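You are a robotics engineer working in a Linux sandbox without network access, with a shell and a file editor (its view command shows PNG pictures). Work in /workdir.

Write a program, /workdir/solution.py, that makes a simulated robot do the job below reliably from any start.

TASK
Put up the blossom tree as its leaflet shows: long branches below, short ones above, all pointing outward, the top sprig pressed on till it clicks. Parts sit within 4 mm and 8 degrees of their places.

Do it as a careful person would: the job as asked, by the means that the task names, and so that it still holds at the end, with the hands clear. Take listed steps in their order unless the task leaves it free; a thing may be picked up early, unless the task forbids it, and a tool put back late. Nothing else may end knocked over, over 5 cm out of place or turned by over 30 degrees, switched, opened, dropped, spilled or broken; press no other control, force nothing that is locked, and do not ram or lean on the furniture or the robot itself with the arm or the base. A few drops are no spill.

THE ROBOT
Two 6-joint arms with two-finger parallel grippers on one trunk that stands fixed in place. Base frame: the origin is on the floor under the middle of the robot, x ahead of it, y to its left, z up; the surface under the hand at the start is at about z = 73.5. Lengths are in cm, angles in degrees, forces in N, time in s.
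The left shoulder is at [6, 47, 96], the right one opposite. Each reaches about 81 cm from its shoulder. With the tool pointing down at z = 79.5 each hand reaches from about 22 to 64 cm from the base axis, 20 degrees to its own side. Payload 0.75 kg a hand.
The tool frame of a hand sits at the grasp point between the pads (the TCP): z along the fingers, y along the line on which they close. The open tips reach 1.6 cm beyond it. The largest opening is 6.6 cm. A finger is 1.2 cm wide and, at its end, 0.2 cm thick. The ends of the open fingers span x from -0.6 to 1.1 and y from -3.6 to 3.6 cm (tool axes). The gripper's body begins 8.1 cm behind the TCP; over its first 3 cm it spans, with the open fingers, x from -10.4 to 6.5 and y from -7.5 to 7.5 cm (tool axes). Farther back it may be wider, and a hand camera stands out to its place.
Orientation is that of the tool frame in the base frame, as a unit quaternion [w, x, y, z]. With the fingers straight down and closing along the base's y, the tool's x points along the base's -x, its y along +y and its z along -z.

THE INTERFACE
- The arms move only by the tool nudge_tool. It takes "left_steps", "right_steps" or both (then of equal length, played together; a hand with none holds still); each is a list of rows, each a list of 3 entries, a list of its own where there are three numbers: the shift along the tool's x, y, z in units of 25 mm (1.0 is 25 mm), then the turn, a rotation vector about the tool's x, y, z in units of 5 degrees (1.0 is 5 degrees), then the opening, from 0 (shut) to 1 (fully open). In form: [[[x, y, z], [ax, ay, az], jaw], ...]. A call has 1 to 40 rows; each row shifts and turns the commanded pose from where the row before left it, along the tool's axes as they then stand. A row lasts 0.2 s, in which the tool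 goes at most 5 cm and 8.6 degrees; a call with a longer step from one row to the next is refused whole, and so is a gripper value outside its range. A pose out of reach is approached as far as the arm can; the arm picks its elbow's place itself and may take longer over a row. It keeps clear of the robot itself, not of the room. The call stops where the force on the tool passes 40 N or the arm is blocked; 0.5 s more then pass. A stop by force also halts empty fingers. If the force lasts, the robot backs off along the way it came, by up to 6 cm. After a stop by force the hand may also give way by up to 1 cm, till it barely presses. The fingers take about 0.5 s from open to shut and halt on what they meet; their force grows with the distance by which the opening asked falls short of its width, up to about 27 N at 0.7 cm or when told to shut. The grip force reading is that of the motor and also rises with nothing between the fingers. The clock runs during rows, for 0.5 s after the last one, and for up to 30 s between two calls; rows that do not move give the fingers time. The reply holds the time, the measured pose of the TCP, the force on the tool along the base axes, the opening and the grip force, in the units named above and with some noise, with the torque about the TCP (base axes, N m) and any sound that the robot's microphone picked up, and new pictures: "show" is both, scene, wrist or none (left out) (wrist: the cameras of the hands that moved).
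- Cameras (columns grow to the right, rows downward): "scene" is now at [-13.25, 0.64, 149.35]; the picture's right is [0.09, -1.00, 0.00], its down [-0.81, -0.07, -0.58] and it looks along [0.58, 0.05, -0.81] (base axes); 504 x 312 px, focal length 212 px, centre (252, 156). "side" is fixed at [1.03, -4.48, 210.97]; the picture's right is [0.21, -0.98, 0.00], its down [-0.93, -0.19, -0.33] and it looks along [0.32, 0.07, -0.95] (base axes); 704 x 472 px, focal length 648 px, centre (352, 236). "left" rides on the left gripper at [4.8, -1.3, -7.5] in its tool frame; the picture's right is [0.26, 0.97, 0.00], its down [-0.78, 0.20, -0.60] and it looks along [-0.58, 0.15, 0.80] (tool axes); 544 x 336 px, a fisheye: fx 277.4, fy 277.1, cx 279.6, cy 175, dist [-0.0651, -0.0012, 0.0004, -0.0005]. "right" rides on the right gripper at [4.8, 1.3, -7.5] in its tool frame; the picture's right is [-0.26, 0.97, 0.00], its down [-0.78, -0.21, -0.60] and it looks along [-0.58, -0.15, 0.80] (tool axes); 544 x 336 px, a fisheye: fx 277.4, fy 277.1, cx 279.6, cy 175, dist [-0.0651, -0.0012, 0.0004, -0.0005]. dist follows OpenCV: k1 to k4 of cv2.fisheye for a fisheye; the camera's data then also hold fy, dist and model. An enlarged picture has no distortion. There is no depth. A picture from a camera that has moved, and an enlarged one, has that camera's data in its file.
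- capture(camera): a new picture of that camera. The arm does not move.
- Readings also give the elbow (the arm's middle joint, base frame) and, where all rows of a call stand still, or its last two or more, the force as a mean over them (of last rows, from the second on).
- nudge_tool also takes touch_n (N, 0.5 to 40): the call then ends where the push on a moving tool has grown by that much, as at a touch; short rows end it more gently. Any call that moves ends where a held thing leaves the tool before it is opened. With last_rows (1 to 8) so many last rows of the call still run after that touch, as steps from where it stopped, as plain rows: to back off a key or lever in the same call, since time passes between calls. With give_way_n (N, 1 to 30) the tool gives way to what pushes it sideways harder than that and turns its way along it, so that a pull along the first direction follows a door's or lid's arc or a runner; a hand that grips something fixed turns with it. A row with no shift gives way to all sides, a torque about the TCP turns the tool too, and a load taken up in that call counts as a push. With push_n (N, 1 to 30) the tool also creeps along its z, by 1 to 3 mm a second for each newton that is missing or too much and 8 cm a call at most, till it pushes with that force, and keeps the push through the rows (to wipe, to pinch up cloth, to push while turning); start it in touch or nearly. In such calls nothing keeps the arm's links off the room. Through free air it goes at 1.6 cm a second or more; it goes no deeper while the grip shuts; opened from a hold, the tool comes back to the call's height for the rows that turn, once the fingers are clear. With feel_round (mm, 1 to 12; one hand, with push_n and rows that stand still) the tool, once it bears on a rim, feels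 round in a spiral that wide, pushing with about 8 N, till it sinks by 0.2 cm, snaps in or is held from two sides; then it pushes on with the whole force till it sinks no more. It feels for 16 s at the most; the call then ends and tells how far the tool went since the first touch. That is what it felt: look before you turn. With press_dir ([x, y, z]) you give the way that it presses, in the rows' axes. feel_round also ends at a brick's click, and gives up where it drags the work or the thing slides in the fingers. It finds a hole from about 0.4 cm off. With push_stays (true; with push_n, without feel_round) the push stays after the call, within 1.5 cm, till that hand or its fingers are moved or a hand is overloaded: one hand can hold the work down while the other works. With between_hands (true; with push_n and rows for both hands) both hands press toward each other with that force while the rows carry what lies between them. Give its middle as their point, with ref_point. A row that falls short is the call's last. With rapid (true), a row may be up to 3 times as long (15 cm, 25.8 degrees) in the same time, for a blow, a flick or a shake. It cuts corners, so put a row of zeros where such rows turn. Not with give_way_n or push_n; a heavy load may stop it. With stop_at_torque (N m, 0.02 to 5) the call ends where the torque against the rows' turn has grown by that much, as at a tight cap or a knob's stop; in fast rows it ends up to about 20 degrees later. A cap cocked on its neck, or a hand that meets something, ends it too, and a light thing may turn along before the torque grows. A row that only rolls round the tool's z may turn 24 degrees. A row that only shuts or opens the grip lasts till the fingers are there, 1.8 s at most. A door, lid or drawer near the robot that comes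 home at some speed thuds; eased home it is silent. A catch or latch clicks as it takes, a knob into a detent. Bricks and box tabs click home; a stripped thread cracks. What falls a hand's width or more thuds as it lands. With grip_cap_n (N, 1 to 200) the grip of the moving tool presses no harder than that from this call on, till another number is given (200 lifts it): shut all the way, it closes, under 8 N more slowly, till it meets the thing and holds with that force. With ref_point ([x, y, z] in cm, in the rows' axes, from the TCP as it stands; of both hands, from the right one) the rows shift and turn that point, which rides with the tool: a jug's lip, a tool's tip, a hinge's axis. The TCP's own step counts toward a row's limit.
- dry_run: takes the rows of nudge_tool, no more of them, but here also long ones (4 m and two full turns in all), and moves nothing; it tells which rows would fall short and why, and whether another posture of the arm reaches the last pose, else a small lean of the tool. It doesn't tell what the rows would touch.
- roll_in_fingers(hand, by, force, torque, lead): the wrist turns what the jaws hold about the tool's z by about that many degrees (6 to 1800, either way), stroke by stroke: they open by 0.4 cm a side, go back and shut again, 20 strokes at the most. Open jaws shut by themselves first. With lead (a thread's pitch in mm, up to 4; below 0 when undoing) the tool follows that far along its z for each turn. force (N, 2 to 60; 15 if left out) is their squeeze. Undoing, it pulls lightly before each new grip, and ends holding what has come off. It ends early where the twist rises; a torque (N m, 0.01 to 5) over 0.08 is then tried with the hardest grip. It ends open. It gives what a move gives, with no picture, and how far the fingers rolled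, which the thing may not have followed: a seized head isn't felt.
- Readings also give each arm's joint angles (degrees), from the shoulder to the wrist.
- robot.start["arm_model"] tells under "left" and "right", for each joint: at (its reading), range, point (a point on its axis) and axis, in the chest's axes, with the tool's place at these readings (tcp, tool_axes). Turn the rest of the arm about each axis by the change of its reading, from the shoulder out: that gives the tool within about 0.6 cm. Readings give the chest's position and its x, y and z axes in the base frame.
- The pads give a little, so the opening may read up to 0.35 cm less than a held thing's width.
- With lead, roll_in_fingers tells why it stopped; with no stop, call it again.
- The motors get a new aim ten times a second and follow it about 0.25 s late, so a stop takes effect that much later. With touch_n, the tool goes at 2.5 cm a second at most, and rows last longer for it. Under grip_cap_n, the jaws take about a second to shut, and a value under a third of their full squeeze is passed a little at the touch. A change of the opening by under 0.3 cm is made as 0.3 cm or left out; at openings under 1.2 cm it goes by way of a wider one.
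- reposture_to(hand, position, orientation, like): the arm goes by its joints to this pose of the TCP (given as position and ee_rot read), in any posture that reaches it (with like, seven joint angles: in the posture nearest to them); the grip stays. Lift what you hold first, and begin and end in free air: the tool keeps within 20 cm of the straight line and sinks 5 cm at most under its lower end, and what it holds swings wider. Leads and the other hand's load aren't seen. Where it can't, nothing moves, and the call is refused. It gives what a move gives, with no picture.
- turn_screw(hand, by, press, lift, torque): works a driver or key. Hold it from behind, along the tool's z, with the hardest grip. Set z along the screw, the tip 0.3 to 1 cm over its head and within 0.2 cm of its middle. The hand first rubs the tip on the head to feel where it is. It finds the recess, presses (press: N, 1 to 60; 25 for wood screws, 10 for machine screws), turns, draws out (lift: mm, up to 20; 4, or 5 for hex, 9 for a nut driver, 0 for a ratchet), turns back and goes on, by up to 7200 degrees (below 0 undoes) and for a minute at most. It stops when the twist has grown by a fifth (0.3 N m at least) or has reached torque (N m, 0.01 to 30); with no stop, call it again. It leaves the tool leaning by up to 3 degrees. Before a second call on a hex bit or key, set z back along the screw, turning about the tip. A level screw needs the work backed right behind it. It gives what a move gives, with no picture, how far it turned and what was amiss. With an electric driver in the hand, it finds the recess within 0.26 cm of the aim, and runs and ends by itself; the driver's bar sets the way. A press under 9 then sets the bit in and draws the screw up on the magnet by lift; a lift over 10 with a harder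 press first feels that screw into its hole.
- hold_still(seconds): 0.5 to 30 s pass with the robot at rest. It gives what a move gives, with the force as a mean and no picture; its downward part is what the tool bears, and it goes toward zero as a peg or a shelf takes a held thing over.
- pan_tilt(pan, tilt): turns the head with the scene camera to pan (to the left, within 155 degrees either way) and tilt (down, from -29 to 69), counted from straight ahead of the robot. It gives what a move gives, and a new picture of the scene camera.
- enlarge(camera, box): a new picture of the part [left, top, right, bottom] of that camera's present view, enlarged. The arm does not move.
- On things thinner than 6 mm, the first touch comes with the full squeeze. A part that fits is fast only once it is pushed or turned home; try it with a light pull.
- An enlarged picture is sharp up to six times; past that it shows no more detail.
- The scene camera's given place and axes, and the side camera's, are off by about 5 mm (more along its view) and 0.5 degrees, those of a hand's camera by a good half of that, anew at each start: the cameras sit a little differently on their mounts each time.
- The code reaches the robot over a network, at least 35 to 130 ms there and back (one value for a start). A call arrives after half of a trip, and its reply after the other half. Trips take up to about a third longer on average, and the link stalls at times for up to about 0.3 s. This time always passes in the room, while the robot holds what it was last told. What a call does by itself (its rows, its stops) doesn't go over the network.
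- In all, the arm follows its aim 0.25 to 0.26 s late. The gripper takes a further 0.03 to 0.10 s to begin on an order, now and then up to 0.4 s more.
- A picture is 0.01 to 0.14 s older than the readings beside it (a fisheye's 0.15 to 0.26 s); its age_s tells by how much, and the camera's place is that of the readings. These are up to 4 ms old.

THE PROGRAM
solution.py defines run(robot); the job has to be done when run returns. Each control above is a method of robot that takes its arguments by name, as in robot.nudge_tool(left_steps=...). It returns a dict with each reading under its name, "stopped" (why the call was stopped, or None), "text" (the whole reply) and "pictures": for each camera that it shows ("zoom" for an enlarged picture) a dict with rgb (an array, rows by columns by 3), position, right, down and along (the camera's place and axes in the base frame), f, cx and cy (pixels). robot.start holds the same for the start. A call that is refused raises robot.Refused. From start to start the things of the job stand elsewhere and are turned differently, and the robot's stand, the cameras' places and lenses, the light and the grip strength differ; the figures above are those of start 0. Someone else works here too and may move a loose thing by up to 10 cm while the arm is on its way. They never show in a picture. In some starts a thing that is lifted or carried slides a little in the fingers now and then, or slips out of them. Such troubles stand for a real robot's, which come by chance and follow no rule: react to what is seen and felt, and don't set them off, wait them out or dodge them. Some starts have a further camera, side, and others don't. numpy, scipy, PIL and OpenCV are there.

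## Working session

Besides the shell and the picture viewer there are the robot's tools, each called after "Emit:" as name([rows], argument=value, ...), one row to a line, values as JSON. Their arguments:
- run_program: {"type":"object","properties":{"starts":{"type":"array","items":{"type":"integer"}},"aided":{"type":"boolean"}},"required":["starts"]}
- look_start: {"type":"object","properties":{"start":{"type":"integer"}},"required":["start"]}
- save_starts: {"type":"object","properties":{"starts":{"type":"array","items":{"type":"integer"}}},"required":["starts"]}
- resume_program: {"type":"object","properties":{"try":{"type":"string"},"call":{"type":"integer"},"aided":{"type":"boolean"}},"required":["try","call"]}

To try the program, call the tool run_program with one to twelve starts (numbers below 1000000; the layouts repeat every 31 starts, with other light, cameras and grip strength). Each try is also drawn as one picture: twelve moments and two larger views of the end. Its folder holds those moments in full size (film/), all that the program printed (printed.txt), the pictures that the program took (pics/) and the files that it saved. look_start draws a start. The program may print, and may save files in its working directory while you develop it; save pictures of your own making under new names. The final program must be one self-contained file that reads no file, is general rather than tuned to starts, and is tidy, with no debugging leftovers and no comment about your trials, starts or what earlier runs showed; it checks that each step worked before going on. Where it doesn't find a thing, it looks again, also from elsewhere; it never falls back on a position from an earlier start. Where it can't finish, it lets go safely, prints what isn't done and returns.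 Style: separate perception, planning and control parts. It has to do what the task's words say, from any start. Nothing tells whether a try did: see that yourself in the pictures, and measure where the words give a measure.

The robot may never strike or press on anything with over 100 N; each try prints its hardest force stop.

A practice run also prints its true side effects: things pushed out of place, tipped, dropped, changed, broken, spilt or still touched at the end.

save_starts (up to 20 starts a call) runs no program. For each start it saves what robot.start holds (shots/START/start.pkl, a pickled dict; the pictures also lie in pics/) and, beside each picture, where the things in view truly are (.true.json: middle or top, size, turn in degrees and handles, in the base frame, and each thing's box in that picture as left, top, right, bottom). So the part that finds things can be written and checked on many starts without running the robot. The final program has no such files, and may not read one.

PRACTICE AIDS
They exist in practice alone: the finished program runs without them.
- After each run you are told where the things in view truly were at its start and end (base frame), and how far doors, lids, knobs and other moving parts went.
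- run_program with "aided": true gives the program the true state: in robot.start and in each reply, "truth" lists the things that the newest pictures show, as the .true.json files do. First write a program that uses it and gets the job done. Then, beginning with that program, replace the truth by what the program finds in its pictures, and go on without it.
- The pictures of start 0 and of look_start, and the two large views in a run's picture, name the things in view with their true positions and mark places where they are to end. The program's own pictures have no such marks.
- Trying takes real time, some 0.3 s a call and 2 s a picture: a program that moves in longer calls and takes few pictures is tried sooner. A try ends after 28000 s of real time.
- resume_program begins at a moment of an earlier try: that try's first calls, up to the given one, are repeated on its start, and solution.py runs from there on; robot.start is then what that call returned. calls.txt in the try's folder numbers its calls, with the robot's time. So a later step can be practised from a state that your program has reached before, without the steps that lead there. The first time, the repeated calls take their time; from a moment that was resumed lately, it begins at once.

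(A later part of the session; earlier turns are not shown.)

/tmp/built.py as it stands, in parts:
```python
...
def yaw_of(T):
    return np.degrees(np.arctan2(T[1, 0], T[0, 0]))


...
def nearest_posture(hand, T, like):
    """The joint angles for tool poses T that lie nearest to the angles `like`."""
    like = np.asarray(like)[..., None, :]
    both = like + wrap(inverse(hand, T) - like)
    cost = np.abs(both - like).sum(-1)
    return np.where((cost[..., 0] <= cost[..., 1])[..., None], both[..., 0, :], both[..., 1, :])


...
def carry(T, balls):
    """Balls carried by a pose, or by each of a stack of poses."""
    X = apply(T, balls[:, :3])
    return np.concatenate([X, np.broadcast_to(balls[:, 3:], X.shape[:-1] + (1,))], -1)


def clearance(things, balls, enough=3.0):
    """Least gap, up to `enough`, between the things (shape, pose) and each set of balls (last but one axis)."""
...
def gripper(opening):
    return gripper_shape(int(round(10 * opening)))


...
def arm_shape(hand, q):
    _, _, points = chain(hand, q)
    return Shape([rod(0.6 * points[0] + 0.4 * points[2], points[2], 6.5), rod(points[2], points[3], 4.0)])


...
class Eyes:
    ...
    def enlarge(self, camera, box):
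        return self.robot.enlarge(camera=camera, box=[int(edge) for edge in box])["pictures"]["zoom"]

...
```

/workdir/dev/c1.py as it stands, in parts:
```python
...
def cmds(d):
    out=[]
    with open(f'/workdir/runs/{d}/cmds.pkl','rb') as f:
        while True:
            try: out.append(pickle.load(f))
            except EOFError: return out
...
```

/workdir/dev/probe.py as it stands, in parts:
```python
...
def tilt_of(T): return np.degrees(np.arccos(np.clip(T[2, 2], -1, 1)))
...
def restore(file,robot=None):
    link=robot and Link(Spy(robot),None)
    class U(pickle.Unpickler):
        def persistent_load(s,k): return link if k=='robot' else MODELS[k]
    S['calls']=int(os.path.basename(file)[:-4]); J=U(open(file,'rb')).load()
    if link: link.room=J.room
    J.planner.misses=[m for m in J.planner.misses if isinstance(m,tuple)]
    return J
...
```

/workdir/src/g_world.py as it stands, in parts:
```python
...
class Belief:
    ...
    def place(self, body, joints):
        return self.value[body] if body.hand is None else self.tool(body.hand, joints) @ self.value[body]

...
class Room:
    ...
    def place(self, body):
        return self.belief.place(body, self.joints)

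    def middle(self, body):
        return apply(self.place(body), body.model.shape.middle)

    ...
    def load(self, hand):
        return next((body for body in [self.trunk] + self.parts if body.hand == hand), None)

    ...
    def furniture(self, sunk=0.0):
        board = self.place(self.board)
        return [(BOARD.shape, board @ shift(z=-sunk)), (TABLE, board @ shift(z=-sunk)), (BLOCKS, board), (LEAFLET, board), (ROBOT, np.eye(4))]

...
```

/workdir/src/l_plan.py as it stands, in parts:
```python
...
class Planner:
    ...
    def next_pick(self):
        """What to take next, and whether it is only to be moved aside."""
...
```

```bash
cd /workdir; cat src/k_control.py; cat dev/p1.py | head -40; cat dev/probe.py | head -150
```

```text
import re
from j_eyes import *
from i_grasps import *

# A joint rests off its command by a sag, and by a friction band against its last move; both grow with its load.
SAG, SAG_SLOPE = np.radians([0, -0.12, 0, 0, 0, 0]), np.radians([0, -0.85, -0.95, -5.8, -3.5, 0])
BAND, BAND_SLOPE = np.radians([0.23, 0.18, 0.2, 0.09, 0.07, 0.15]), np.radians([0, 0.37, 0.35, 0.8, 0.7, 0])
CARRIED = np.array([[1.2, 1, 1], [1.2, 1, 1], [0, 1, 1], [0, 0, 1], [0, 0, 1], [0, 0, 1]])
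STICK = np.radians([0.1, 0.25, 0.3, 0.45, 0.45, 0.3])
STIFFNESS = np.array([60.0, 250.0, 200.0, 25.0, 40.0, 12.0]) * 100
MOST_EXTRA, OVERTRAVEL = np.radians(1.2), np.radians([2, 2, 5, 2, 2, 2])
FULL_GRIP, LIGHT_GRIP = 200, 12


class Link:
    """The robot's controls; it listens for the sprig's catch, and turns a refusal into a setback."""

    def __init__(self, robot, room):
        self.robot, self.room, self.start = robot, room, robot.start

    def __getattr__(self, control):
        def call(**arguments):
            try:
                reply = getattr(self.robot, control)(**arguments)
            except self.robot.Refused as refusal:
                raise Setback(f"{control} was refused: {refusal}") from None
            for sound in re.findall(r"snap|pop", " ".join(re.findall(r"^heard.*", reply["text"], re.MULTILINE))):
                self.room.clicked = sound == "snap"
            return reply
        return call


def lag(hand, q):
    """The sag and the friction band of each joint."""
    T, axes, points = chain(hand, q)
    masses = np.stack([points[2], points[3], apply(T, [-1, 0, -12])])
    load = -(np.cross(axes[:, None], masses - points[:, None])[..., 2] * CARRIED).sum(1) / 100
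    return SAG + SAG_SLOPE * load, BAND + BAND_SLOPE * np.abs(load)


class Arm:
    """Drives one arm in joint space, allowing for the sag and friction of its soft joints."""

    def __init__(self, robot, room, hand):
        self.robot, self.room, self.hand = robot, room, hand
        self.take(robot.start)
        self.asked, self.extra, self.aim, self.adrift = FULL_OPENING, np.zeros(6), self.read, True

    def take(self, reply):
        """Keep a reply's readings; the joint readings are refined by the finer reading of the position."""
        for hand in HANDS:
            q = np.radians(np.delete(reply[hand + "_joint angles"], 2))
            tcp = forward(hand, q)[:3, 3]
            J = jacobian(hand, q, tcp)[:3]
            self.room.joints[hand] = q + J.T @ np.linalg.solve(J @ J.T + 400 * np.eye(3), reply[hand + "_position"] - tcp)
            self.room.openings[hand] = reply[hand + "_grip_width"]

    @property
    def read(self):
        return self.room.joints[self.hand]

    @property
    def q(self):
        return self.room.posture(self.hand)

    @property
    def tool(self):
        return self.room.tool(self.hand)

    def rows(self, aims, pace):
        """Rows of the robot's steps that lead the command through these joint angles."""
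        rows, last = [], self.aim
        for aim in aims:
            count = 1 + int(np.abs(aim - last).max() / np.radians(11 * pace))
            while True:
                T = forward(self.hand, np.linspace(last, aim, count + 1))
                step = inv(T[:-1]) @ T[1:]
                turns = np.degrees(rotvec(step[:, :3, :3]))
                excess = max(np.linalg.norm(step[:, :3, 3], axis=1).max() / 4.0, np.linalg.norm(turns, axis=1).max() / 8.4) / pace
                if excess <= 1:
                    break
                count = max(count + 1, int(count * excess))
            rows += [[(s[:3, 3] / 2.5).tolist(), (w / 5).tolist(), self.asked / FULL_OPENING] for s, w in zip(step, turns)]
            last = aim
        return rows

    def command(self, aims, pace=1.0, rest=0, **options):
        rows = self.rows(list(aims) + [aims[-1]] * rest, pace)
        for first in range(0, len(rows), 40):
            self.adrift, adrift = True, self.adrift
            reply = self.robot.nudge_tool(**{self.hand + "_steps": rows[first:first + 40]}, **options)
            self.take(reply)
            if reply["stopped"]:
                self.aim, self.extra = self.read + lag(self.hand, self.read)[0], np.zeros(6)
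                raise Setback(f"the {self.hand} arm stopped: {reply['stopped']}")
            self.adrift = adrift
        self.aim = np.array(aims[-1])

    def learn(self, extra, gain):
        """Correct the model of the joints' lag; too large a correction means that the command has drifted."""
        self.extra = np.clip(self.extra + gain * np.clip(extra - self.extra, -MOST_EXTRA, MOST_EXTRA), -MOST_EXTRA, MOST_EXTRA)
        self.adrift = self.adrift or np.abs(extra).max() > 1.5 * MOST_EXTRA

    def follow(self, path, pace=1.0, rest=1, corners=False, free=True, force=None):
        """Go through joint waypoints, the first being where the arm is; a force (point, vector) is led in on the way."""
        path, before = np.array(path) - self.room.belief.value["joints", self.hand], self.read
        count, self.extra = len(path) - 1, self.extra * (not corners)
        ahead = path[np.minimum(np.arange(count) + (1 if corners else 3), count)] - path[:-1]
        ahead[-1] = path[-1] - path[max(count - (1 if corners else 3), 0)]
        sense = np.clip(ahead / np.radians(0.06), -1, 1)
        sag, band = np.swapaxes([lag(self.hand, q) for q in path[1:]], 0, 1)
        aims = path[1:] + sag + sense * band + self.extra
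        if force is not None:
            aims += np.linspace(0, 1, count + 1)[1:, None] * (force[1] @ jacobian(self.hand, self.q, force[0])[:3]) / STIFFNESS
        self.command(np.repeat(aims, 2, 0)[:-1] if corners else aims, pace, rest)
        if free:
            sag, band = lag(self.hand, self.read)
            sliding = (self.read - before) * np.trunc(sense[-1]) > np.radians(0.08)
            self.learn(np.where(sliding, self.aim - self.read - sag - sense[-1] * band, self.extra), 0.4 if corners else 0.7)

    def glide(self, path, goal, slack, **options):
        """Go through close joint waypoints that lead to a goal; the tool has to end within `slack` of it."""
        path = np.clip(path, np.minimum(JOINT_LOW - OVERTRAVEL, self.q), np.maximum(JOINT_HIGH + OVERTRAVEL, self.q))
        if apart(forward(self.hand, path[-1]), goal)[0] > 0.3 * slack or np.abs(np.diff(path, axis=0)).max() > 0.3:
            raise Setback(f"the {self.hand} arm can't reach that far")
        self.follow(path, **options)
        if apart(self.tool, goal)[0] > slack:
            raise Setback(f"the {self.hand} hand was held up on its way")

    def slide(self, goal, step=0.6, slack=1.0, **options):
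        """Move the tool in a straight line."""
        self.glide(line(self.hand, self.q, goal, step), goal, slack, **options)

    def relax(self, force=None):
        """Stop pressing or pulling on what the hand holds, but for this force."""
        self.follow([self.q, self.q], rest=2, free=False, force=force)

    def settle(self, goal, away, point, tolerance):
        """Bring a point of the tool to where the goal has it: come up anew from the side `away`, allowing for the last miss."""
        target = nearest_posture(self.hand, goal, self.q)
        back = nearest_posture(self.hand, pose(p=0.3 * away) @ goal, target) - target
        target = target - self.room.belief.value["joints", self.hand]
        sense, (sag, band) = np.where(back < 0, 1, -1), lag(self.hand, target)
        wind = back - 2.2 * sense * (band + STICK)
        for _ in range(4):
            far, angle = apart(self.tool, goal, point)
            if far < tolerance and angle < 10 * tolerance:
                break
            self.command(target + sag + sense * band + self.extra + np.outer([1, 1, 0.64, 0.32, 0], wind), rest=1)
            self.learn(self.extra + target - self.read, 0.7)

    def grip(self, opening, force=FULL_GRIP, rest=2):
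        self.asked = min(opening, FULL_OPENING)
        self.command([self.aim], rest=rest + 5 * (force < FULL_GRIP), grip_cap_n=force)
        return self.room.openings[self.hand]

    def anchor(self):
        """Make the robot's command agree with ours again, where the arm is; only in free air."""
        self.aim, self.extra = self.read + lag(self.hand, self.read)[0], np.zeros(6)
        T, angles = forward(self.hand, self.aim), np.degrees(self.aim).tolist()
        quaternion = np.roll(Rotation.from_matrix(T[:3, :3]).as_quat(), 1)
        self.adrift = False
        with suppress(Setback):
            self.take(self.robot.reposture_to(hand=self.hand, position=T[:3, 3].tolist(), orientation=quaternion.tolist(),
                                              like=angles[:2] + [0.0] + angles[2:]))
# kinematic walk-through of the plan on the recorded starts
from vis import *
from l_plan import *
import os,pickle
def surveyed(s):
    f=f'/workdir/dev/room{s}.pkl'
    L,q=pickle.load(open(f,'rb')); R=Room(); R.joints=q; R.openings={h:6.6 for h in HANDS}
    for k,(n,T) in enumerate(L):
        b=[R.board,R.pot,R.trunk][k] if k<3 else Body({m.name:m for m in (LONG,SHORT,SPRIG)}[n]); b.sure=True
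        if k>2: R.parts.append(b)
        R.belief.put(b,T,spread(.1,1))
    return R
def walk(R):
    P=Planner(R)
    for _ in range(30):
        m=R.due()
        if not m: break
        if m in R.missing() and not any(b.model is m for b in R.parts): print('  none',m.name); k=min(set(range(8))-set(R.mounted)); R.mounted[k]=PLACES[k][1]; continue
        t=time.time()
        pick,aside=P.next_pick(); b=pick.body
        if aside and b is R.trunk:
            pk,mv=pick,P.slide.leg; a=P.awkwardness(np.eye(4)); p0=R.place(R.pot)
            for b in (R.pot,R.trunk): R.belief.value[b]=mv@R.place(b)
            print(f'  slide {pk.hand} site {pk.grasp.site} {pk.cost:.1f} by',(R.place(R.pot)-p0)[:2,3],round(yaw_of(mv)),f'{a:.1f}->{P.awkwardness(np.eye(4)):.1f} {time.time()-t:.0f}s'); continue
        if not b: print('  no pick',m.name); R.parts.remove([b for b in R.parts if b.model is m][0]); continue
        txt=f'  {b.model.name} {R.middle(b).round()[:2]} tilt {tilt_of(R.place(b)):.0f} pick {pick.hand[0]}{pick.grasp.site}{"R"*pick.grasp.rough} {pick.cost:.1f} {"aside"*aside} ({time.time()-t:.0f}s)'
        b.hand,b.grasp=pick.hand,pick.grasp; R.belief.value[b]=inv(b.grasp.tool); cost=np.inf
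        for _ in range(0 if aside else 4):
            seats=P.seats(m); cost,seat,q=(np.inf,0,0) if b.grasp.rough else P.best_put(b,seats); mt=None
            if cost>HAND_OVER:
                takes=P.takes(b,P.outlook(m,seats,[b]))
                for k in np.argsort(takes)[:6]:
                    g=grasps_for(m).each[k]
                    if takes[k]+.5<min(cost,24):
                        mt=P.meeting(b,g)
                        if mt: break
                        txt+=' (no meeting)'
            if not mt: break
            b.hand,b.grasp=OTHER[b.hand],g; R.belief.value[b]=inv(g.tool); txt+=f' > {b.hand[0]}{g.site}'
        if np.isfinite(cost): T=R.place(R.host(m))@seat; txt+=f' put {cost:.1f}'
# instrumentation for practice runs: log file, overlays, checkpoints
import sys,os,time,pickle,io,traceback
import numpy as np, cv2
import n_job as K
from n_job import *
np.set_printoptions(precision=2,suppress=True,linewidth=200)
CENTRE={'long':[5.3,0,2.35],'short':[2.95,-.3,2.2],'sprig':[0,0,3.6],'trunk':[0,0,8.35],'pot':[0,0,2.7]}
S=dict(calls=0,t=0,n=0,truth=None,lengths=None,depth=0,reply=None)
def tilt_of(T): return np.degrees(np.arccos(np.clip(T[2, 2], -1, 1)))
def log(*a):
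    with open('log.txt','a') as f: print(f"[{S['calls']} {S['t']:.0f}s]"+' '*S['depth'],*a,file=f)
class Spy:
    def __init__(s,robot): s._r=robot; s.start=robot.start; s.Refused=robot.Refused
    def __getattr__(s,name):
        def call(**k):
            try: r=getattr(s._r,name)(**k)
            except s.Refused as e: S['calls']+=1; log('!! refused',name,e); raise
            S['calls']+=1; S['t']=r.get('time_s',S['t'])
            if r.get('truth'): S['truth']=r['truth']['things'] if isinstance(r['truth'],dict) else r['truth']
            if 'time_s' in r and name!='enlarge': S['reply']=r
            odd=[l for l in r['text'].splitlines() if l.startswith('heard')]
            if r['stopped'] or any('heard' in l for l in odd): log('!!',name,r['stopped'],' | '.join(odd)[:300])
            return r
        return call
def draw(v,T,model,im=None,col=(255,0,255)):
    if im is None: im=v.smooth[:,:,::-1].astype(np.uint8).copy()
    X=model.outline(inv(T)[:3,3],3/v.scale)[0]; Y=apply(T,X); Y=Y[Y[:,2]>3]
    for u in v.pixel(Y): cv2.circle(im,(int(round(u[0])),int(round(u[1]))),0,col,-1)
    return im
def overlay(room,views,bodies,good,tag,poses=None):
    ims=[]
    for v in views:
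        im=v.smooth[:,:,::-1].astype(np.uint8).copy()
        for b in bodies:
            if room.known(b): draw(v,inv(room.belief.camera(v))@room.belief.place(b,v.joints),b.model,im,(255,0,255) if b in good else (255,255,0))
        ims.append(im if len(views)==1 and v.camera=='scene' else cv2.resize(im,(int(im.shape[1]*440/im.shape[0]),440),interpolation=cv2.INTER_AREA))
    if ims: os.makedirs('ov',exist_ok=True); cv2.imwrite(f"ov/{S['calls']:04d}_{tag}.jpg",np.hstack(ims),[cv2.IMWRITE_JPEG_QUALITY,88])
def versus(body,T):
    if not S['truth']: return ''
    c=apply(T,CENTRE[body.model.name]); ts=[t for t in S['truth'] if body.model.name in t['name']]
    if not ts: return ''
    t=min(ts,key=lambda t:norm(c-t['centre'])); return f"truth d{c-t['centre']} tilt {tilt_of(T):.1f}|{t['tilt']} yaw {yaw_of(T):.1f}|{t['yaw']}"
_trace=Belief.trace
def trace(self,pairs,guesses,*a):
    out=_trace(self,pairs,guesses,*a)
    if S['lengths'] is None: S['lengths']=' '.join(f"{p[0].camera[0]}:{p[1].model.name[:2]} {l[0]:.0f}/{l[1]:.0f}" for p,l in zip(pairs,out[1]))
    return out
Belief.trace=trace
_vinit=View.__init__
def vinit(self,*a): _vinit(self,*a); self.args=a
View.__init__=vinit
def frozen(eyes,*a):
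    f=io.BytesIO(); P(f).dump((eyes.room,a)); return f.getvalue()
def dump(state,views,tag):
    if S.get('offline'): return
    os.makedirs('dump',exist_ok=True)
    pickle.dump((state,[({**v.args[0],'rgb':cv2.imencode('.png',v.args[0]['rgb'])[1]},*v.args[1:]) for v in views]),open(f"dump/{S['calls']:04d}_{tag}.pkl",'wb'))
def undump(file):
    class U(pickle.Unpickler):
        def persistent_load(s,k): return MODELS[k]
    state,views=pickle.load(open(file,'rb')); room,a=U(io.BytesIO(state)).load(); E=Eyes.__new__(Eyes); E.room=room; S['offline']=True
    return E,[View({**v[0],'rgb':cv2.imdecode(v[0]['rgb'],1)},*v[1:]) for v in views],a
_observe=Eyes.observe
def observe(self,views,*bodies):
    R=self.room; before=[R.place(b) for b in bodies]; S['lengths']=None; state=frozen(self,*bodies); out=_observe(self,views,*bodies)
    if len(out)<len(bodies) and not S.get('quiet'): dump(state,views,'lost')
    if not S.get('quiet'):
        log('obs',S['lengths'],'->',' '.join(f"{b.model.name} {apart(R.place(b),T,b.model.shape.middle)[0]:.2f}cm {apart(R.place(b),T)[1]:.1f}d {versus(b,R.place(b))}" if b in out else f'{b.model.name} LOST' for b,T in zip(bodies,before)))
        overlay(R,views,bodies,out,'_'.join(b.model.name for b in bodies))
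    return out
Eyes.observe=observe
_find=Eyes.find_parts
def find_parts(self,views,*a,**k):
    R=self.room; old=[b for b in R.parts if b.sure]; dump(frozen(self,*a),views,'parts'); S['quiet']=True; _find(self,views,*a,**k); S['quiet']=False; new=[b for b in R.parts if b not in old or not b.sure]
    log('parts',' '.join(f"{b.model.name[:2]}{R.middle(b).round().astype(int)[:2]}/{tilt_of(R.place(b)):.0f}{'' if b.sure else '?'}" for b in (new if not a else [b for b in new if norm(R.middle(b)-a[0])<10])),f'sure {sum(b.sure for b in R.parts)} of {len(R.parts)}')
    overlay(R,views,R.parts+([] if a else [R.pot,R.trunk]),[b for b in R.parts if b.sure],'parts')
Eyes.find_parts=find_parts
def short(a):
    if isinstance(a,Body): return a.model.name
    if isinstance(a,Model): return a.name
    if isinstance(a,Grasp): return f'site{a.site}'+'R'*a.rough
    if isinstance(a,Pick): return f'{short(a.body)} {a.hand} {short(a.grasp)} cost {a.cost:.1f}'
    if isinstance(a,set): return str([m.name for m in a])
    if isinstance(a,np.ndarray): return str(np.degrees(a).round().astype(int)) if a.shape==(6,) else ''
    return f'{a:.1f}' if isinstance(a,float) else str(a) if isinstance(a,(str,int,np.integer)) else ''
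def traced(cls,*names):
    for name in names:
        def wrap_(f,name=name):
            def g(self,*a,**k):
                log(name,*[short(x) for x in a]); S['depth']+=1
                try: return f(self,*a,**k)
                finally: S['depth']-=1
            return g
        if hasattr(cls,name): setattr(cls,name,wrap_(getattr(cls,name)))
_settle=Arm.settle
def settle(self,goal,away,point,*a,**k):
    e=apart(self.tool,goal,point); n=S['calls']; _settle(self,goal,away,point,*a,**k); f=apart(self.tool,goal,point); log(f"settle {e[0]:.2f} {e[1]:.1f}d -> {f[0]:.2f} {f[1]:.1f}d in {S['calls']-n}")
Arm.settle=settle
_slide=Arm.slide
def slide(self,goal,*a,**k):
    try: _slide(self,goal,*a,**k)
    finally:
        e=apart(self.tool,goal)
        if e[0]>.45 or sys._getframe(1).f_code.co_name=='come_up' and 'free' in k: log('slide',sys._getframe(1).f_code.co_name,apply(inv(goal),self.tool[:3,3]),f'{e[1]:.1f}d F',S['reply'][self.hand+'_ft_force'])
Arm.slide=slide
_grip=Arm.grip
def grip(self,opening,*a,**k):
    out=_grip(self,opening,*a,**k)
    if opening==0: log('shut',self.hand,out,S['reply'][self.hand+'_gripper_force'])
    return out
Arm.grip=grip
_compare=Skills.compare
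def compare(self,body,seat):
    out=_compare(self,body,seat); R=self.room; d=inv(R.place(R.host(body.model))@seat)@R.place(body)
    log('offset',self.offset(body,seat),np.degrees(rotvec(d[:3,:3])).round(1),'F',body.hand and S['reply'][body.hand+'_ft_force']); return out
Skills.compare=compare
_follow=Arm.follow
def follow(self,*a,**k):
    _follow(self,*a,**k)
    if k.get('force'): log('press',k['force'][1][2],'F',S['reply'][self.hand+'_ft_force'],self.tool[:3,3])
Arm.follow=follow
_init=Setback.__init__
def init(self,*a): _init(self,*a); log('SETBACK',*a)
Setback.__init__=init
for _n in ('best_put','takes','seats','endangered'):
    def _w(f,n=_n):
        def g(self,*a,**k):
            t=time.process_time(); o=f(self,*a,**k)
            if n!='endangered' or o: log(n,f'{o[0]:.1f}' if n=='best_put' else f'{o.min():.1f}' if n=='takes' else [(b.model.name,self.room.middle(b).round()) for b in o] if n=='endangered' else np.array([x[0] for x in o])[:4])
            return o
        return g
    setattr(Planner,_n,_w(getattr(Planner,_n)))
MODELS={m.name:m for m in (POT,TRUNK,SPRIG,BOARD,LONG,SHORT)}
class P(pickle.Pickler):
    def persistent_id(s,o): return o.name if isinstance(o,Model) else 'robot' if type(o) is Link else None
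def save(job,tag=''):
    job.eyes.lenses={c:{**l,'rgb':np.zeros(l['rgb'].shape[:2]+(0,))} for c,l in job.eyes.lenses.items()}
    os.makedirs('ck',exist_ok=True); P(open(f"ck/{S['calls']}.pkl",'wb')).dump(job)
def restore(file,robot=None):
    link=robot and Link(Spy(robot),None)
    class U(pickle.Unpickler):
        def persistent_load(s,k): return link if k=='robot' else MODELS[k]
    S['calls']=int(os.path.basename(file)[:-4]); J=U(open(file,'rb')).load()
    if link: link.room=J.room
    J.planner.misses=[m for m in J.planner.misses if isinstance(m,tuple)]
    return J
_command=Arm.command
def command(self,aims,pace=1.0,rest=0,**k):
    b=(self.aim.copy(),self.read.copy(),self.extra.copy(),S['t'])
    try: return _command(self,aims,pace,rest,**k)
```

```bash
cd /workdir; cat > dev/q.py <<'E'
from p1 import *
import probe
J=probe.restore('/workdir/runs/042_start52/ck/311.pkl'); R=J.room
print('board',R.place(R.board)[:3,3],yaw_of(R.place(R.board)))
for b in R.parts: print(b.model.name,R.middle(b),b.sure,tilt_of(R.place(b)))
pick,aside=J.planner.next_pick()
T=R.place(pick.body)@pick.grasp.tool
print(pick.hand,pick.cost,np.degrees(pick.posture)); print(T)
q=nearest_posture(pick.hand,T,pick.posture)
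G=carry(T,gripper(pick.grasp.width+PLAY).balls)
for n,th in zip('board table blocks leaf robot'.split(),R.furniture()): print(n,clearance([th],G),clearance([th],arm_shape(pick.hand,q).balls) if hasattr(arm_shape(pick.hand,q),'balls') else '')
k=np.argsort(G[:,0]-G[:,3])[:8]; print(G[k])
c=pickle.load(open('/workdir/runs/042_start52/cmds.pkl','rb')); print(type(c),len(c)); 
E
dev/py dev/q.py; cat src/h_motion.py | head -120; sed -n 150,200p dev/probe.py
```

```text
board [55.82 -3.21 74.36] -0.3551417679675796
short [ 21.39 -34.98  75.13] True 86.65177235386322
short [ 39.12 -23.88  76.19] True 126.68246819748806
sprig [ 55.18 -22.33  75.49] True 92.42857605838675
short [ 36.07 -14.45  76.19] True 126.61392885933948
right 3.7915448167144556 [ 19.04  31.3  117.94  17.28  74.02 116.13]
[[  0.25   0.66  -0.71  22.78]
 [  0.95  -0.29   0.06 -33.82]
 [ -0.17  -0.69  -0.71  75.48]
 [  0.     0.     0.     1.  ]]
board 2.3469164 3.0
table -0.08662573 3.0
blocks 3.0 3.0
leaf 3.0 3.0
robot 2.6374075 3.0
[[ 20.75 -33.85  75.38   0.12]
 [ 20.84 -33.52  75.32   0.12]
 [ 20.92 -33.91  75.63   0.16]
 [ 20.92 -33.19  75.26   0.12]
 [ 21.01 -33.55  75.57   0.16]
 [ 21.11 -33.98  75.93   0.22]
 [ 21.01 -32.86  75.2    0.12]
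 [ 21.11 -33.18  75.5    0.16]]
<class 'dict'> 12
from g_world import *

SAFE_GAP = 2.0
LEVERS = np.array([50.0, 45.0, 40.0, 14.0, 20.0, 10.0])


class Setback(Exception):
    """A step did not go as planned; the job goes on from a fresh look."""


def travel(a, b):
    """Rough length, in cm, of the move between two sets of joint angles."""
    return np.linalg.norm((np.asarray(b) - a) * LEVERS, axis=-1)


class Reach:
    """One arm, with what it carries, among obstacles."""

    def __init__(self, hand, things, opening, load=None, bounds=None, margin=0.0):
        self.hand, self.things, self.bounds = hand, things, bounds
        self.shape = gripper(opening)
        self.balls = self.shape.balls if load is None else np.r_[self.shape.balls, load]
        self.rear = self.balls[(self.balls[:, 2] > -14) & (np.hypot(*self.balls[:, :2].T) > 4.5)]
        self.balls = self.balls + [0, 0, 0, margin]

    def tool_gap(self, T, enough=SAFE_GAP):
        return clearance(self.things, carry(T, self.balls), enough)

    def arm_gap(self, q, enough=SAFE_GAP):
        links, rear = arm_balls(self.hand, q), carry(forward(self.hand, q), self.rear)
        between = np.linalg.norm(links[..., :-1, None, :3] - rear[..., None, :, :3], axis=-1)
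        own = (between - links[..., :-1, None, 3] - rear[..., None, :, 3]).min((-1, -2))
        return np.minimum(clearance(self.things, links, enough), own)

    def gap(self, q, enough=SAFE_GAP):
        T = forward(self.hand, q)
        gap = np.minimum(self.tool_gap(T, enough), self.arm_gap(q, enough))
        return gap if self.bounds is None else np.minimum(gap, self.bounds(T))

    def route(self, start, goal):
        """Joint-space waypoints from start to goal that keep clear of everything."""
        ends = np.array([start, goal])
        floors, widening = self.gap(ends) - 0.1, 0.1

        def free(a, b):
            if (min(abs(a[4]), abs(b[4])) < 0.2 or a[4] * b[4] < 0) and abs(a[3] - b[3]) > 0.2 + 1.6 * abs(a[4] - b[4]):
                return False
            q = np.linspace(a, b, 2 + int(travel(a, b) / 1.5))
            need = np.minimum(SAFE_GAP - 0.01, (floors + widening * travel(q[:, None], ends)).min(1))
            return all((self.gap(q[part]) >= need[part]).all() for part in (slice(2, None, 5), slice(None)) if len(q[part]))

        if free(start, goal):
            return [start, goal]
        raised = [nearest_posture(self.hand, shift(z=up) @ forward(self.hand, q) @ shift(z=-back), q)
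                  for up, back in ((6, 4), (0, 8), (14, 6), (10, 14)) for q in ends]
        trees = [[(start, None)], [(goal, None)]]
        for attempt in range(1500):
            side = attempt % 2
            if attempt < len(raised):
                target = raised[attempt]
            elif attempt < 300:
                centre = raised[RANDOM.integers(len(raised))] if attempt % 3 else np.mean(raised[-2:], 0)
                target = centre + RANDOM.normal(size=6) * RANDOM.choice([3, 8, 16]) / LEVERS
            else:
                side, widening = int(len(trees[1]) < len(trees[0])) if attempt % 4 else RANDOM.integers(2), 0.02
                centre = trees[side][RANDOM.integers(len(trees[side]) // 2, len(trees[side]))][0]
                tried = centre + RANDOM.normal(size=(12, 6)) * RANDOM.choice([1, 2, 4, 8]) / LEVERS
                target = tried[(self.gap(tried, 4.0) - 9 * ~in_range(tried)).argmax()]
            if not in_range(target) or self.gap(target) < min(SAFE_GAP - 0.01, floors[side] + 5 * widening):
                continue
            links = [None, None]
            for s in (side, 1 - side):
                order = np.argsort(travel(np.array([node[0] for node in trees[s]]), target))
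                links[s] = next((trees[s][i] for i in order[:2] if free(trees[s][i][0], target)), None)
            if links[0] and links[1]:
                return straighten(lineage(links[0])[::-1] + [target] + lineage(links[1]), free)
            for s in (0, 1):
                if links[s]:
                    trees[s].append((target, links[s]))
        return None

    def viewpoints(self, now, points, scenery, used=(), distance=(15, 24), rise=(25, 85), above=0.0, count=2500):
        """Postures, best first, from which the hand's camera sees the points from a new side, with the hand above a height."""
        target, mount = points.mean(0), camera_mount(self.hand)
        toward = (spin(2, RANDOM.uniform(-np.pi, np.pi, count)) @ spin(1, np.radians(RANDOM.uniform(*rise, count))))
        C = np.tile(np.eye(4), (count, 1, 1))
        C[:, :3, :3] = (toward @ spin(1, np.pi / 2) @ spin(2, RANDOM.uniform(-np.pi, np.pi, count))
                        @ spin(0, RANDOM.uniform(-0.45, 0.15, count)) @ spin(1, RANDOM.uniform(-0.35, 0.35, count)))
        C[:, :3, 3] = target - toward[..., 0] * RANDOM.uniform(*distance, (count, 1))
        q = inverse(self.hand, C @ inv(mount)).reshape(-1, 6)
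        side = np.repeat(-toward[..., 0], 2, 0)
        cost = travel(now, q) / 60 + 0.5 * (np.abs(q[:, 4]) < 0.3)
        for direction in used:
            cost += 3 * np.maximum(0.9 - np.arccos(np.clip(side @ direction, -1, 1)), 0)
        heights = (C @ inv(mount))[:, 2] @ np.c_[self.balls[:, :3], np.ones(len(self.balls))].T - self.balls[:, 3]
        order = np.flatnonzero(in_range(q) & np.repeat(heights.min(1) > above, 2))
        order, found = order[np.argsort(cost[order])], []
        for part in np.array_split(order, 1 + len(order) // 150):
            found += list(part[self.gap(q[part]) > SAFE_GAP - 0.01]) if len(part) else []
            if len(found) >= 70:
                break
        if not found:
            return []
        T = forward(self.hand, q[found])
        seen = in_sight(scenery, (T @ mount)[:, :3, 3], points) & in_sight([(self.shape, np.eye(4))], mount[:3, 3], apply(inv(T), points))
        return list(q[found][np.argsort(cost[found] - 4 * seen.mean(1))[:4]])


def lineage(node):
    return [] if node is None else [node[0]] + lineage(node[1])


def straighten(path, free):
    for last in range(len(path) - 1, 1, -1):
        if free(path[0], path[last]):
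            return [path[0]] + straighten(path[last:], free)
    return path if len(path) < 3 else [path[0]] + straighten(path[1:], free)


def along(hand, q, poses):
    try: return _command(self,aims,pace,rest,**k)
    finally:
        F=S['reply'][self.hand+'_ft_force']
        if norm(F)>16: log('force',self.hand,F,sys._getframe(2).f_code.co_name)
        with open('cmds.pkl','ab') as f: pickle.dump(dict(hand=self.hand,aims=np.array(aims),aim0=b[0],read0=b[1],extra=b[2],t0=b[3],read=self.read.copy(),t=S['t'],call=S['calls'],rest=rest,by=sys._getframe(1).f_code.co_name,force=F),f)
Arm.command=command
_anchor=Arm.anchor
def anchor(self): log('anchor',self.hand,np.degrees(self.extra)); _anchor(self)
Arm.anchor=anchor
traced(Moves,'park','retreat'); traced(Skills,'pick_up','measure','hand_over','insert','lay_down','fix','enter','draw_out','push_in','slide_tree','revisit','poke'); Planner.pokes_left=12; Planner.dead_ends=0; Job.recounts=0; traced(Job,'survey','inspect','search','stand_clear')
_advance=Job.advance
def advance(self): save(self); log('---- step',short(self.room.due()),f'cpu {time.process_time():.0f}'); _advance(self)
Job.advance=advance
def main(robot,resume=None,prepare=None):
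    t0=time.time(); J=restore(resume,robot) if resume else Job(Spy(robot)); J.surveyed=False
    try:
        if not resume: J.swing_aside()
        if prepare: prepare(J)
        J.work(); print('DONE')
    except (Impasse,Setback) as e: print('Giving up',e); J.give_up()
    except Exception as e: log(traceback.format_exc()); print(repr(e))
    save(J); R=J.room
    print('off',' '.join('%.2f/%.1f'%(apart(T,PLACES[k][1])[0],tilt_of(T) if k==7 else apart(T,PLACES[k][1])[1]) for k,T in sorted(R.mounted.items())),'cpu',round(time.process_time()),'wall',round(time.time()-t0))
```

View /workdir/runs/042_start52/pics/000_side.png

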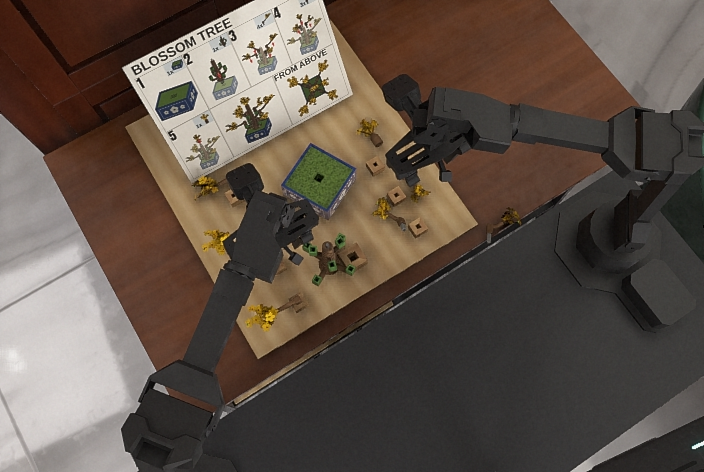

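```bash
cd /workdir; cat dev/use.sh; cat > solution.py <<'E'
import numpy as np, cv2
def run(robot):
    s=robot.start
    print(s['right_position'],s['right_ft_force'],s['right_grip_width'])
    def snap(tag):
        r=robot.capture(camera='right'); cv2.imwrite(f'w_{tag}.png',r['pictures']['right']['rgb'][:,:,::-1])
        r=robot.enlarge(camera='right',box=[190,110,370,290]); cv2.imwrite(f'z_{tag}.png',r['pictures']['zoom']['rgb'][:,:,::-1])
        try:
            r=robot.enlarge(camera='side',box=[440,150,580,290]); cv2.imwrite(f's_{tag}.png',r['pictures']['zoom']['rgb'][:,:,::-1])
        except robot.Refused as e: print(e)
    snap('0')
    w=s['right_grip_width']
    for k in range(1,5):
        w=max(w-0.55,0)
        r=robot.nudge_tool(right_steps=[[[0,0,0],[0,0,0],w/6.6]]*3)
        print(k,r['right_position'],r['right_ft_force'],r['right_grip_width'],r['right_gripper_force'],r['stopped'],[l for l in r['text'].splitlines() if 'heard' in l])
        snap(str(k))
E
```

```text
#!/bin/bash
# solution.py := instrumented development version; optional checkpoint to resume from
cat > /workdir/solution.py <<EOT
import sys; sys.path[:0]=['/workdir/dev','/workdir/src']
import probe
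def run(robot): probe.main(robot,'$1' or None)
EOT
```

Emit:
resume_program(try="042_start52", call=316)

```text
start 52: the program ran to its end; ended at 559 s after 19 calls; force stops 0; side effects: mai branch5 is still touched; picture: runs/043_start52/film.png
truly, at the start (base frame, cm): blue glazed pot middle [50.7, -6.2, 77.1], turned 26.0 degrees; tree trunk middle [33.6, 1.7, 82.7], turned 164.0 degrees; long branch middle [30.5, 16.6, 78.8], turned 90.0 degrees; long branch middle [39.7, 16.6, 78.8], turned 90.0 degrees; long branch middle [48.9, 16.5, 78.8], turned 90.0 degrees; long branch middle [62.0, 12.9, 75.9], turned 102.0 degrees; short branch middle [36.3, -14.7, 76.4], turned 47.0 degrees; short branch middle [21.5, -35.0, 75.1], turned -129.0 degrees; short branch middle [39.4, -24.0, 76.4], turned -153.0 degrees; top sprig middle [55.3, -22.4, 75.5], turned 89.0 degrees; blossom tree work board middle [55.9, -3.5, 75.4], turned -90.0 degrees
truly, at the end (base frame, cm): blue glazed pot middle [50.7, -6.2, 77.1], turned 26.0 degrees; tree trunk middle [50.7, -6.2, 85.0], turned 25.0 degrees; long branch middle [60.5, -9.8, 86.6], turned -20.0 degrees; long branch middle [40.9, -2.7, 86.4], turned 160.0 degrees; long branch middle [47.1, -16.0, 87.4], turned -110.0 degrees; long branch middle [54.3, 3.6, 87.2], turned 70.0 degrees; short branch middle [36.3, -14.7, 76.4], turned 47.0 degrees; short branch middle [21.6, -35.0, 75.2], turned -119.0 degrees; short branch middle [39.4, -24.0, 76.4], turned -153.0 degrees; top sprig middle [55.3, -22.4, 75.5], turned 89.0 degrees; blossom tree work board middle [55.9, -3.5, 75.4], turned -90.0 degrees; blossom tree leaflet middle [75.8, -3.6, 87.7], turned -90.0 degrees
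[23.27, -33.81, 75.56] [5.1, -1.7, 8.0] 2.3
1 [23.15, -33.77, 75.46] [2.5, 0.2, 2.3] 1.79 0.1 None []
2 [22.91, -33.76, 75.48] [0.9, 0.0, 0.3] 1.12 1.1 stopped in row 3 (right hand): the held thing left the tool; the commanded pose is now the measured one []
3 [22.89, -33.75, 75.5] [-1.2, -0.1, 0.3] 0.97 18.6 None []
4 [22.89, -33.75, 75.5] [-1.1, -0.2, -0.6] 0.95 33.6 None []
```

Emit:
save_starts(starts=[21,52,83,114,145,176,207,238])

```text
shots/21: start.pkl, pics/000_scene.true.json, pics/000_right.true.json, pics/000_left.true.json, pics/000_side.true.json
shots/52: start.pkl, pics/000_scene.true.json, pics/000_right.true.json, pics/000_left.true.json, pics/000_side.true.json
shots/83: start.pkl, pics/000_scene.true.json, pics/000_right.true.json, pics/000_left.true.json, pics/000_side.true.json
shots/114: start.pkl, pics/000_scene.true.json, pics/000_right.true.json, pics/000_left.true.json, pics/000_side.true.json
shots/145: start.pkl, pics/000_scene.true.json, pics/000_right.true.json, pics/000_left.true.json, pics/000_side.true.json
shots/176: start.pkl, pics/000_scene.true.json, pics/000_right.true.json, pics/000_left.true.json, pics/000_side.true.json
shots/207: start.pkl, pics/000_scene.true.json, pics/000_right.true.json, pics/000_left.true.json, pics/000_side.true.json
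shots/238: start.pkl, pics/000_scene.true.json, pics/000_right.true.json, pics/000_left.true.json, pics/000_side.true.json
```

```bash
cd /workdir; ls runs/043_start52; cat > dev/q.py <<'E'
import cv2,numpy as np,json,glob
d='/workdir/runs/043_start52/'
rows=[]
for p in 'zs':
    ims=[cv2.imread(d+f'{p}_{k}.png') for k in (0,1,2,4)]
    if ims[0] is None: continue
    rows.append(np.hstack([cv2.resize(i,(400,400)) for i in ims]))
im=np.vstack(rows); im=(255*(im/255.)**0.6).astype(np.uint8); cv2.imwrite('/tmp/m.png',im)
for s in (21,52,83,114,145,176,207,238):
    t=json.load(open(f'/workdir/shots/{s}/pics/000_side.true.json')) if glob.glob(f'/workdir/shots/{s}/pics/000_side.true.json') else json.load(open(f'/workdir/shots/{s}/pics/000_scene.true.json'))
    t=t['things'] if isinstance(t,dict) else t
    print(s,[(x['centre'],x.get('tilt')) for x in t if 'short' in x['name']])
E
dev/py dev/q.py
```

```text
calls.txt
film
film.png
pics
printed.txt
s_0.png
s_1.png
s_2.png
s_3.png
s_4.png
solution.py
w_0.png
w_1.png
w_2.png
w_3.png
w_4.png
z_0.png
z_1.png
z_2.png
z_3.png
z_4.png
21 [([36.3, -14.7, 76.4], 127), ([21.5, -35.0, 75.1], 87), ([39.4, -24.0, 76.4], 127)]
52 [([36.3, -14.7, 76.4], 127), ([21.5, -35.0, 75.1], 87), ([39.4, -24.0, 76.4], 127)]
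83 [([36.3, -14.7, 76.4], 127), ([21.5, -35.0, 75.1], 87), ([39.4, -24.0, 76.4], 127)]
114 [([36.3, -14.7, 76.4], 127), ([21.5, -35.0, 75.1], 87), ([39.4, -24.0, 76.4], 127)]
145 [([36.3, -14.7, 76.4], 127), ([21.5, -35.0, 75.1], 87), ([39.4, -24.0, 76.4], 127)]
176 [([36.3, -14.7, 76.4], 127), ([21.5, -35.0, 75.1], 87), ([39.4, -24.0, 76.4], 127)]
207 [([36.3, -14.7, 76.4], 127), ([21.5, -35.0, 75.1], 87), ([39.4, -24.0, 76.4], 127)]
238 [([36.3, -14.7, 76.4], 127), ([21.5, -35.0, 75.1], 87), ([39.4, -24.0, 76.4], 127)]
```

View /tmp/m.png

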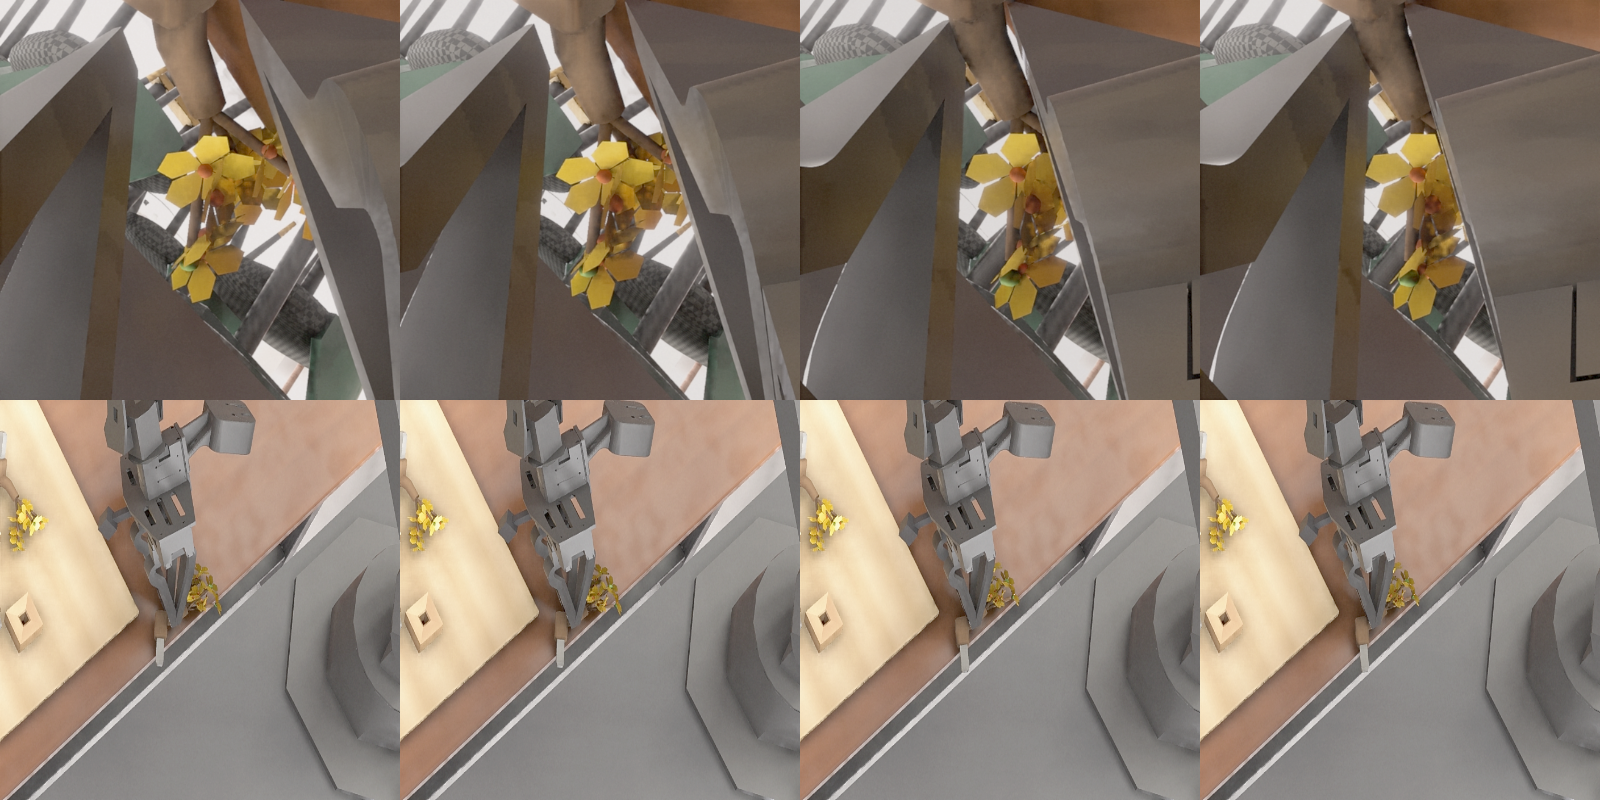

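```bash
cd /workdir; cat > solution.py <<'E'
def run(robot):
    for cap,n in ((200,3),):
        r=robot.nudge_tool(right_steps=[[[0,0,0],[0,0,0],0]]*n,grip_cap_n=cap)
        print(cap,r['time_s'],r['right_position'],r['right_ft_force'],r['right_grip_width'],r['right_gripper_force'],r['stopped'],[l for l in r['text'].splitlines() if 'heard' in l])
E
```

```text
(no output)
```

Emit:
resume_program(try="042_start52", call=316)

```text
start 52: the program ran to its end; ended at 553 s after 1 calls; force stops 1, the hardest at 40 N; side effects: mai branch5 on the floor; picture: runs/045_start52/film.png
truly, at the start (base frame, cm): blue glazed pot middle [50.7, -6.2, 77.1], turned 26.0 degrees; tree trunk middle [33.6, 1.7, 82.7], turned 164.0 degrees; long branch middle [30.5, 16.6, 78.8], turned 90.0 degrees; long branch middle [39.7, 16.6, 78.8], turned 90.0 degrees; long branch middle [48.9, 16.5, 78.8], turned 90.0 degrees; long branch middle [62.0, 12.9, 75.9], turned 102.0 degrees; short branch middle [36.3, -14.7, 76.4], turned 47.0 degrees; short branch middle [21.5, -35.0, 75.1], turned -129.0 degrees; short branch middle [39.4, -24.0, 76.4], turned -153.0 degrees; top sprig middle [55.3, -22.4, 75.5], turned 89.0 degrees; blossom tree work board middle [55.9, -3.5, 75.4], turned -90.0 degrees
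truly, at the end (base frame, cm): blue glazed pot middle [50.7, -6.2, 77.1], turned 26.0 degrees; tree trunk middle [50.7, -6.2, 85.0], turned 25.0 degrees; long branch middle [60.5, -9.8, 86.6], turned -20.0 degrees; long branch middle [40.9, -2.7, 86.4], turned 160.0 degrees; long branch middle [47.1, -16.0, 87.4], turned -110.0 degrees; long branch middle [54.3, 3.6, 87.2], turned 70.0 degrees; short branch middle [36.3, -14.7, 76.4], turned 47.0 degrees; short branch middle [9.8, -28.7, 9.1], turned -126.0 degrees; short branch middle [39.4, -24.0, 76.4], turned -153.0 degrees; top sprig middle [55.3, -22.4, 75.5], turned 89.0 degrees; blossom tree work board middle [55.9, -3.5, 75.4], turned -90.0 degrees; blossom tree leaflet middle [75.8, -3.6, 87.7], turned -90.0 degrees
200 552.8 [22.92, -33.86, 75.69] [0.2, 1.0, -1.2] 0.0 25.9 stopped in row 1 (right hand): the force on the tool passed its limit at 40 N (the readings are from after the stop); the commanded pose is now the measured one ['heard: thud']
```

```bash
cd /workdir; sed -i 's/((200,3),)/((12,8),(200,3))/' solution.py
```

```text
(no output)
```

Emit:
resume_program(try="042_start52", call=316)

```text
start 52: the program ran to its end; ended at 556 s after 2 calls; force stops 0; side effects: mai branch5 is still touched; picture: runs/046_start52/film.png
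truly, at the start (base frame, cm): blue glazed pot middle [50.7, -6.2, 77.1], turned 26.0 degrees; tree trunk middle [33.6, 1.7, 82.7], turned 164.0 degrees; long branch middle [30.5, 16.6, 78.8], turned 90.0 degrees; long branch middle [39.7, 16.6, 78.8], turned 90.0 degrees; long branch middle [48.9, 16.5, 78.8], turned 90.0 degrees; long branch middle [62.0, 12.9, 75.9], turned 102.0 degrees; short branch middle [36.3, -14.7, 76.4], turned 47.0 degrees; short branch middle [21.5, -35.0, 75.1], turned -129.0 degrees; short branch middle [39.4, -24.0, 76.4], turned -153.0 degrees; top sprig middle [55.3, -22.4, 75.5], turned 89.0 degrees; blossom tree work board middle [55.9, -3.5, 75.4], turned -90.0 degrees
truly, at the end (base frame, cm): blue glazed pot middle [50.7, -6.2, 77.1], turned 26.0 degrees; tree trunk middle [50.7, -6.2, 85.0], turned 25.0 degrees; long branch middle [60.5, -9.8, 86.6], turned -20.0 degrees; long branch middle [40.9, -2.7, 86.4], turned 160.0 degrees; long branch middle [47.1, -16.0, 87.4], turned -110.0 degrees; long branch middle [54.3, 3.6, 87.2], turned 70.0 degrees; short branch middle [36.3, -14.7, 76.4], turned 47.0 degrees; short branch middle [21.5, -34.9, 75.1], turned -120.0 degrees; short branch middle [39.4, -24.0, 76.4], turned -153.0 degrees; top sprig middle [55.3, -22.4, 75.5], turned 89.0 degrees; blossom tree work board middle [55.9, -3.5, 75.4], turned -90.0 degrees; blossom tree leaflet middle [75.8, -3.6, 87.7], turned -90.0 degrees
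12 555.3 [22.83, -33.77, 75.48] [0.8, -0.3, 4.9] 0.99 13.4 None []
200 556.5 [22.82, -33.78, 75.48] [1.7, 0.3, 4.8] 0.95 32.5 None []
```

```bash
cd /workdir; sed -i 's/((12,8),(200,3))/((6,10),(200,3))/' solution.py
```

```text
(no output)
```

Emit:
resume_program(try="042_start52", call=316)

```text
start 52: the program ran to its end; ended at 556 s after 2 calls; force stops 0; side effects: mai branch5 is still touched; picture: runs/047_start52/film.png
truly, at the start (base frame, cm): blue glazed pot middle [50.7, -6.2, 77.1], turned 26.0 degrees; tree trunk middle [33.6, 1.7, 82.7], turned 164.0 degrees; long branch middle [30.5, 16.6, 78.8], turned 90.0 degrees; long branch middle [39.7, 16.6, 78.8], turned 90.0 degrees; long branch middle [48.9, 16.5, 78.8], turned 90.0 degrees; long branch middle [62.0, 12.9, 75.9], turned 102.0 degrees; short branch middle [36.3, -14.7, 76.4], turned 47.0 degrees; short branch middle [21.5, -35.0, 75.1], turned -129.0 degrees; short branch middle [39.4, -24.0, 76.4], turned -153.0 degrees; top sprig middle [55.3, -22.4, 75.5], turned 89.0 degrees; blossom tree work board middle [55.9, -3.5, 75.4], turned -90.0 degrees
truly, at the end (base frame, cm): blue glazed pot middle [50.7, -6.2, 77.1], turned 26.0 degrees; tree trunk middle [50.7, -6.2, 85.0], turned 25.0 degrees; long branch middle [60.5, -9.8, 86.6], turned -20.0 degrees; long branch middle [40.9, -2.7, 86.4], turned 160.0 degrees; long branch middle [47.1, -16.0, 87.4], turned -110.0 degrees; long branch middle [54.3, 3.6, 87.2], turned 70.0 degrees; short branch middle [36.3, -14.7, 76.4], turned 47.0 degrees; short branch middle [21.6, -34.9, 75.1], turned -121.0 degrees; short branch middle [39.4, -24.0, 76.4], turned -153.0 degrees; top sprig middle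 [55.3, -22.4, 75.5], turned 89.0 degrees; blossom tree work board middle [55.9, -3.5, 75.4], turned -90.0 degrees; blossom tree leaflet middle [75.8, -3.6, 87.7], turned -90.0 degrees
6 555.1 [22.98, -33.82, 75.39] [-0.2, -0.4, 2.1] 1.41 4.5 None []
200 556.3 [22.88, -33.8, 75.44] [1.3, 0.5, 3.9] 0.95 33.3 None []
```

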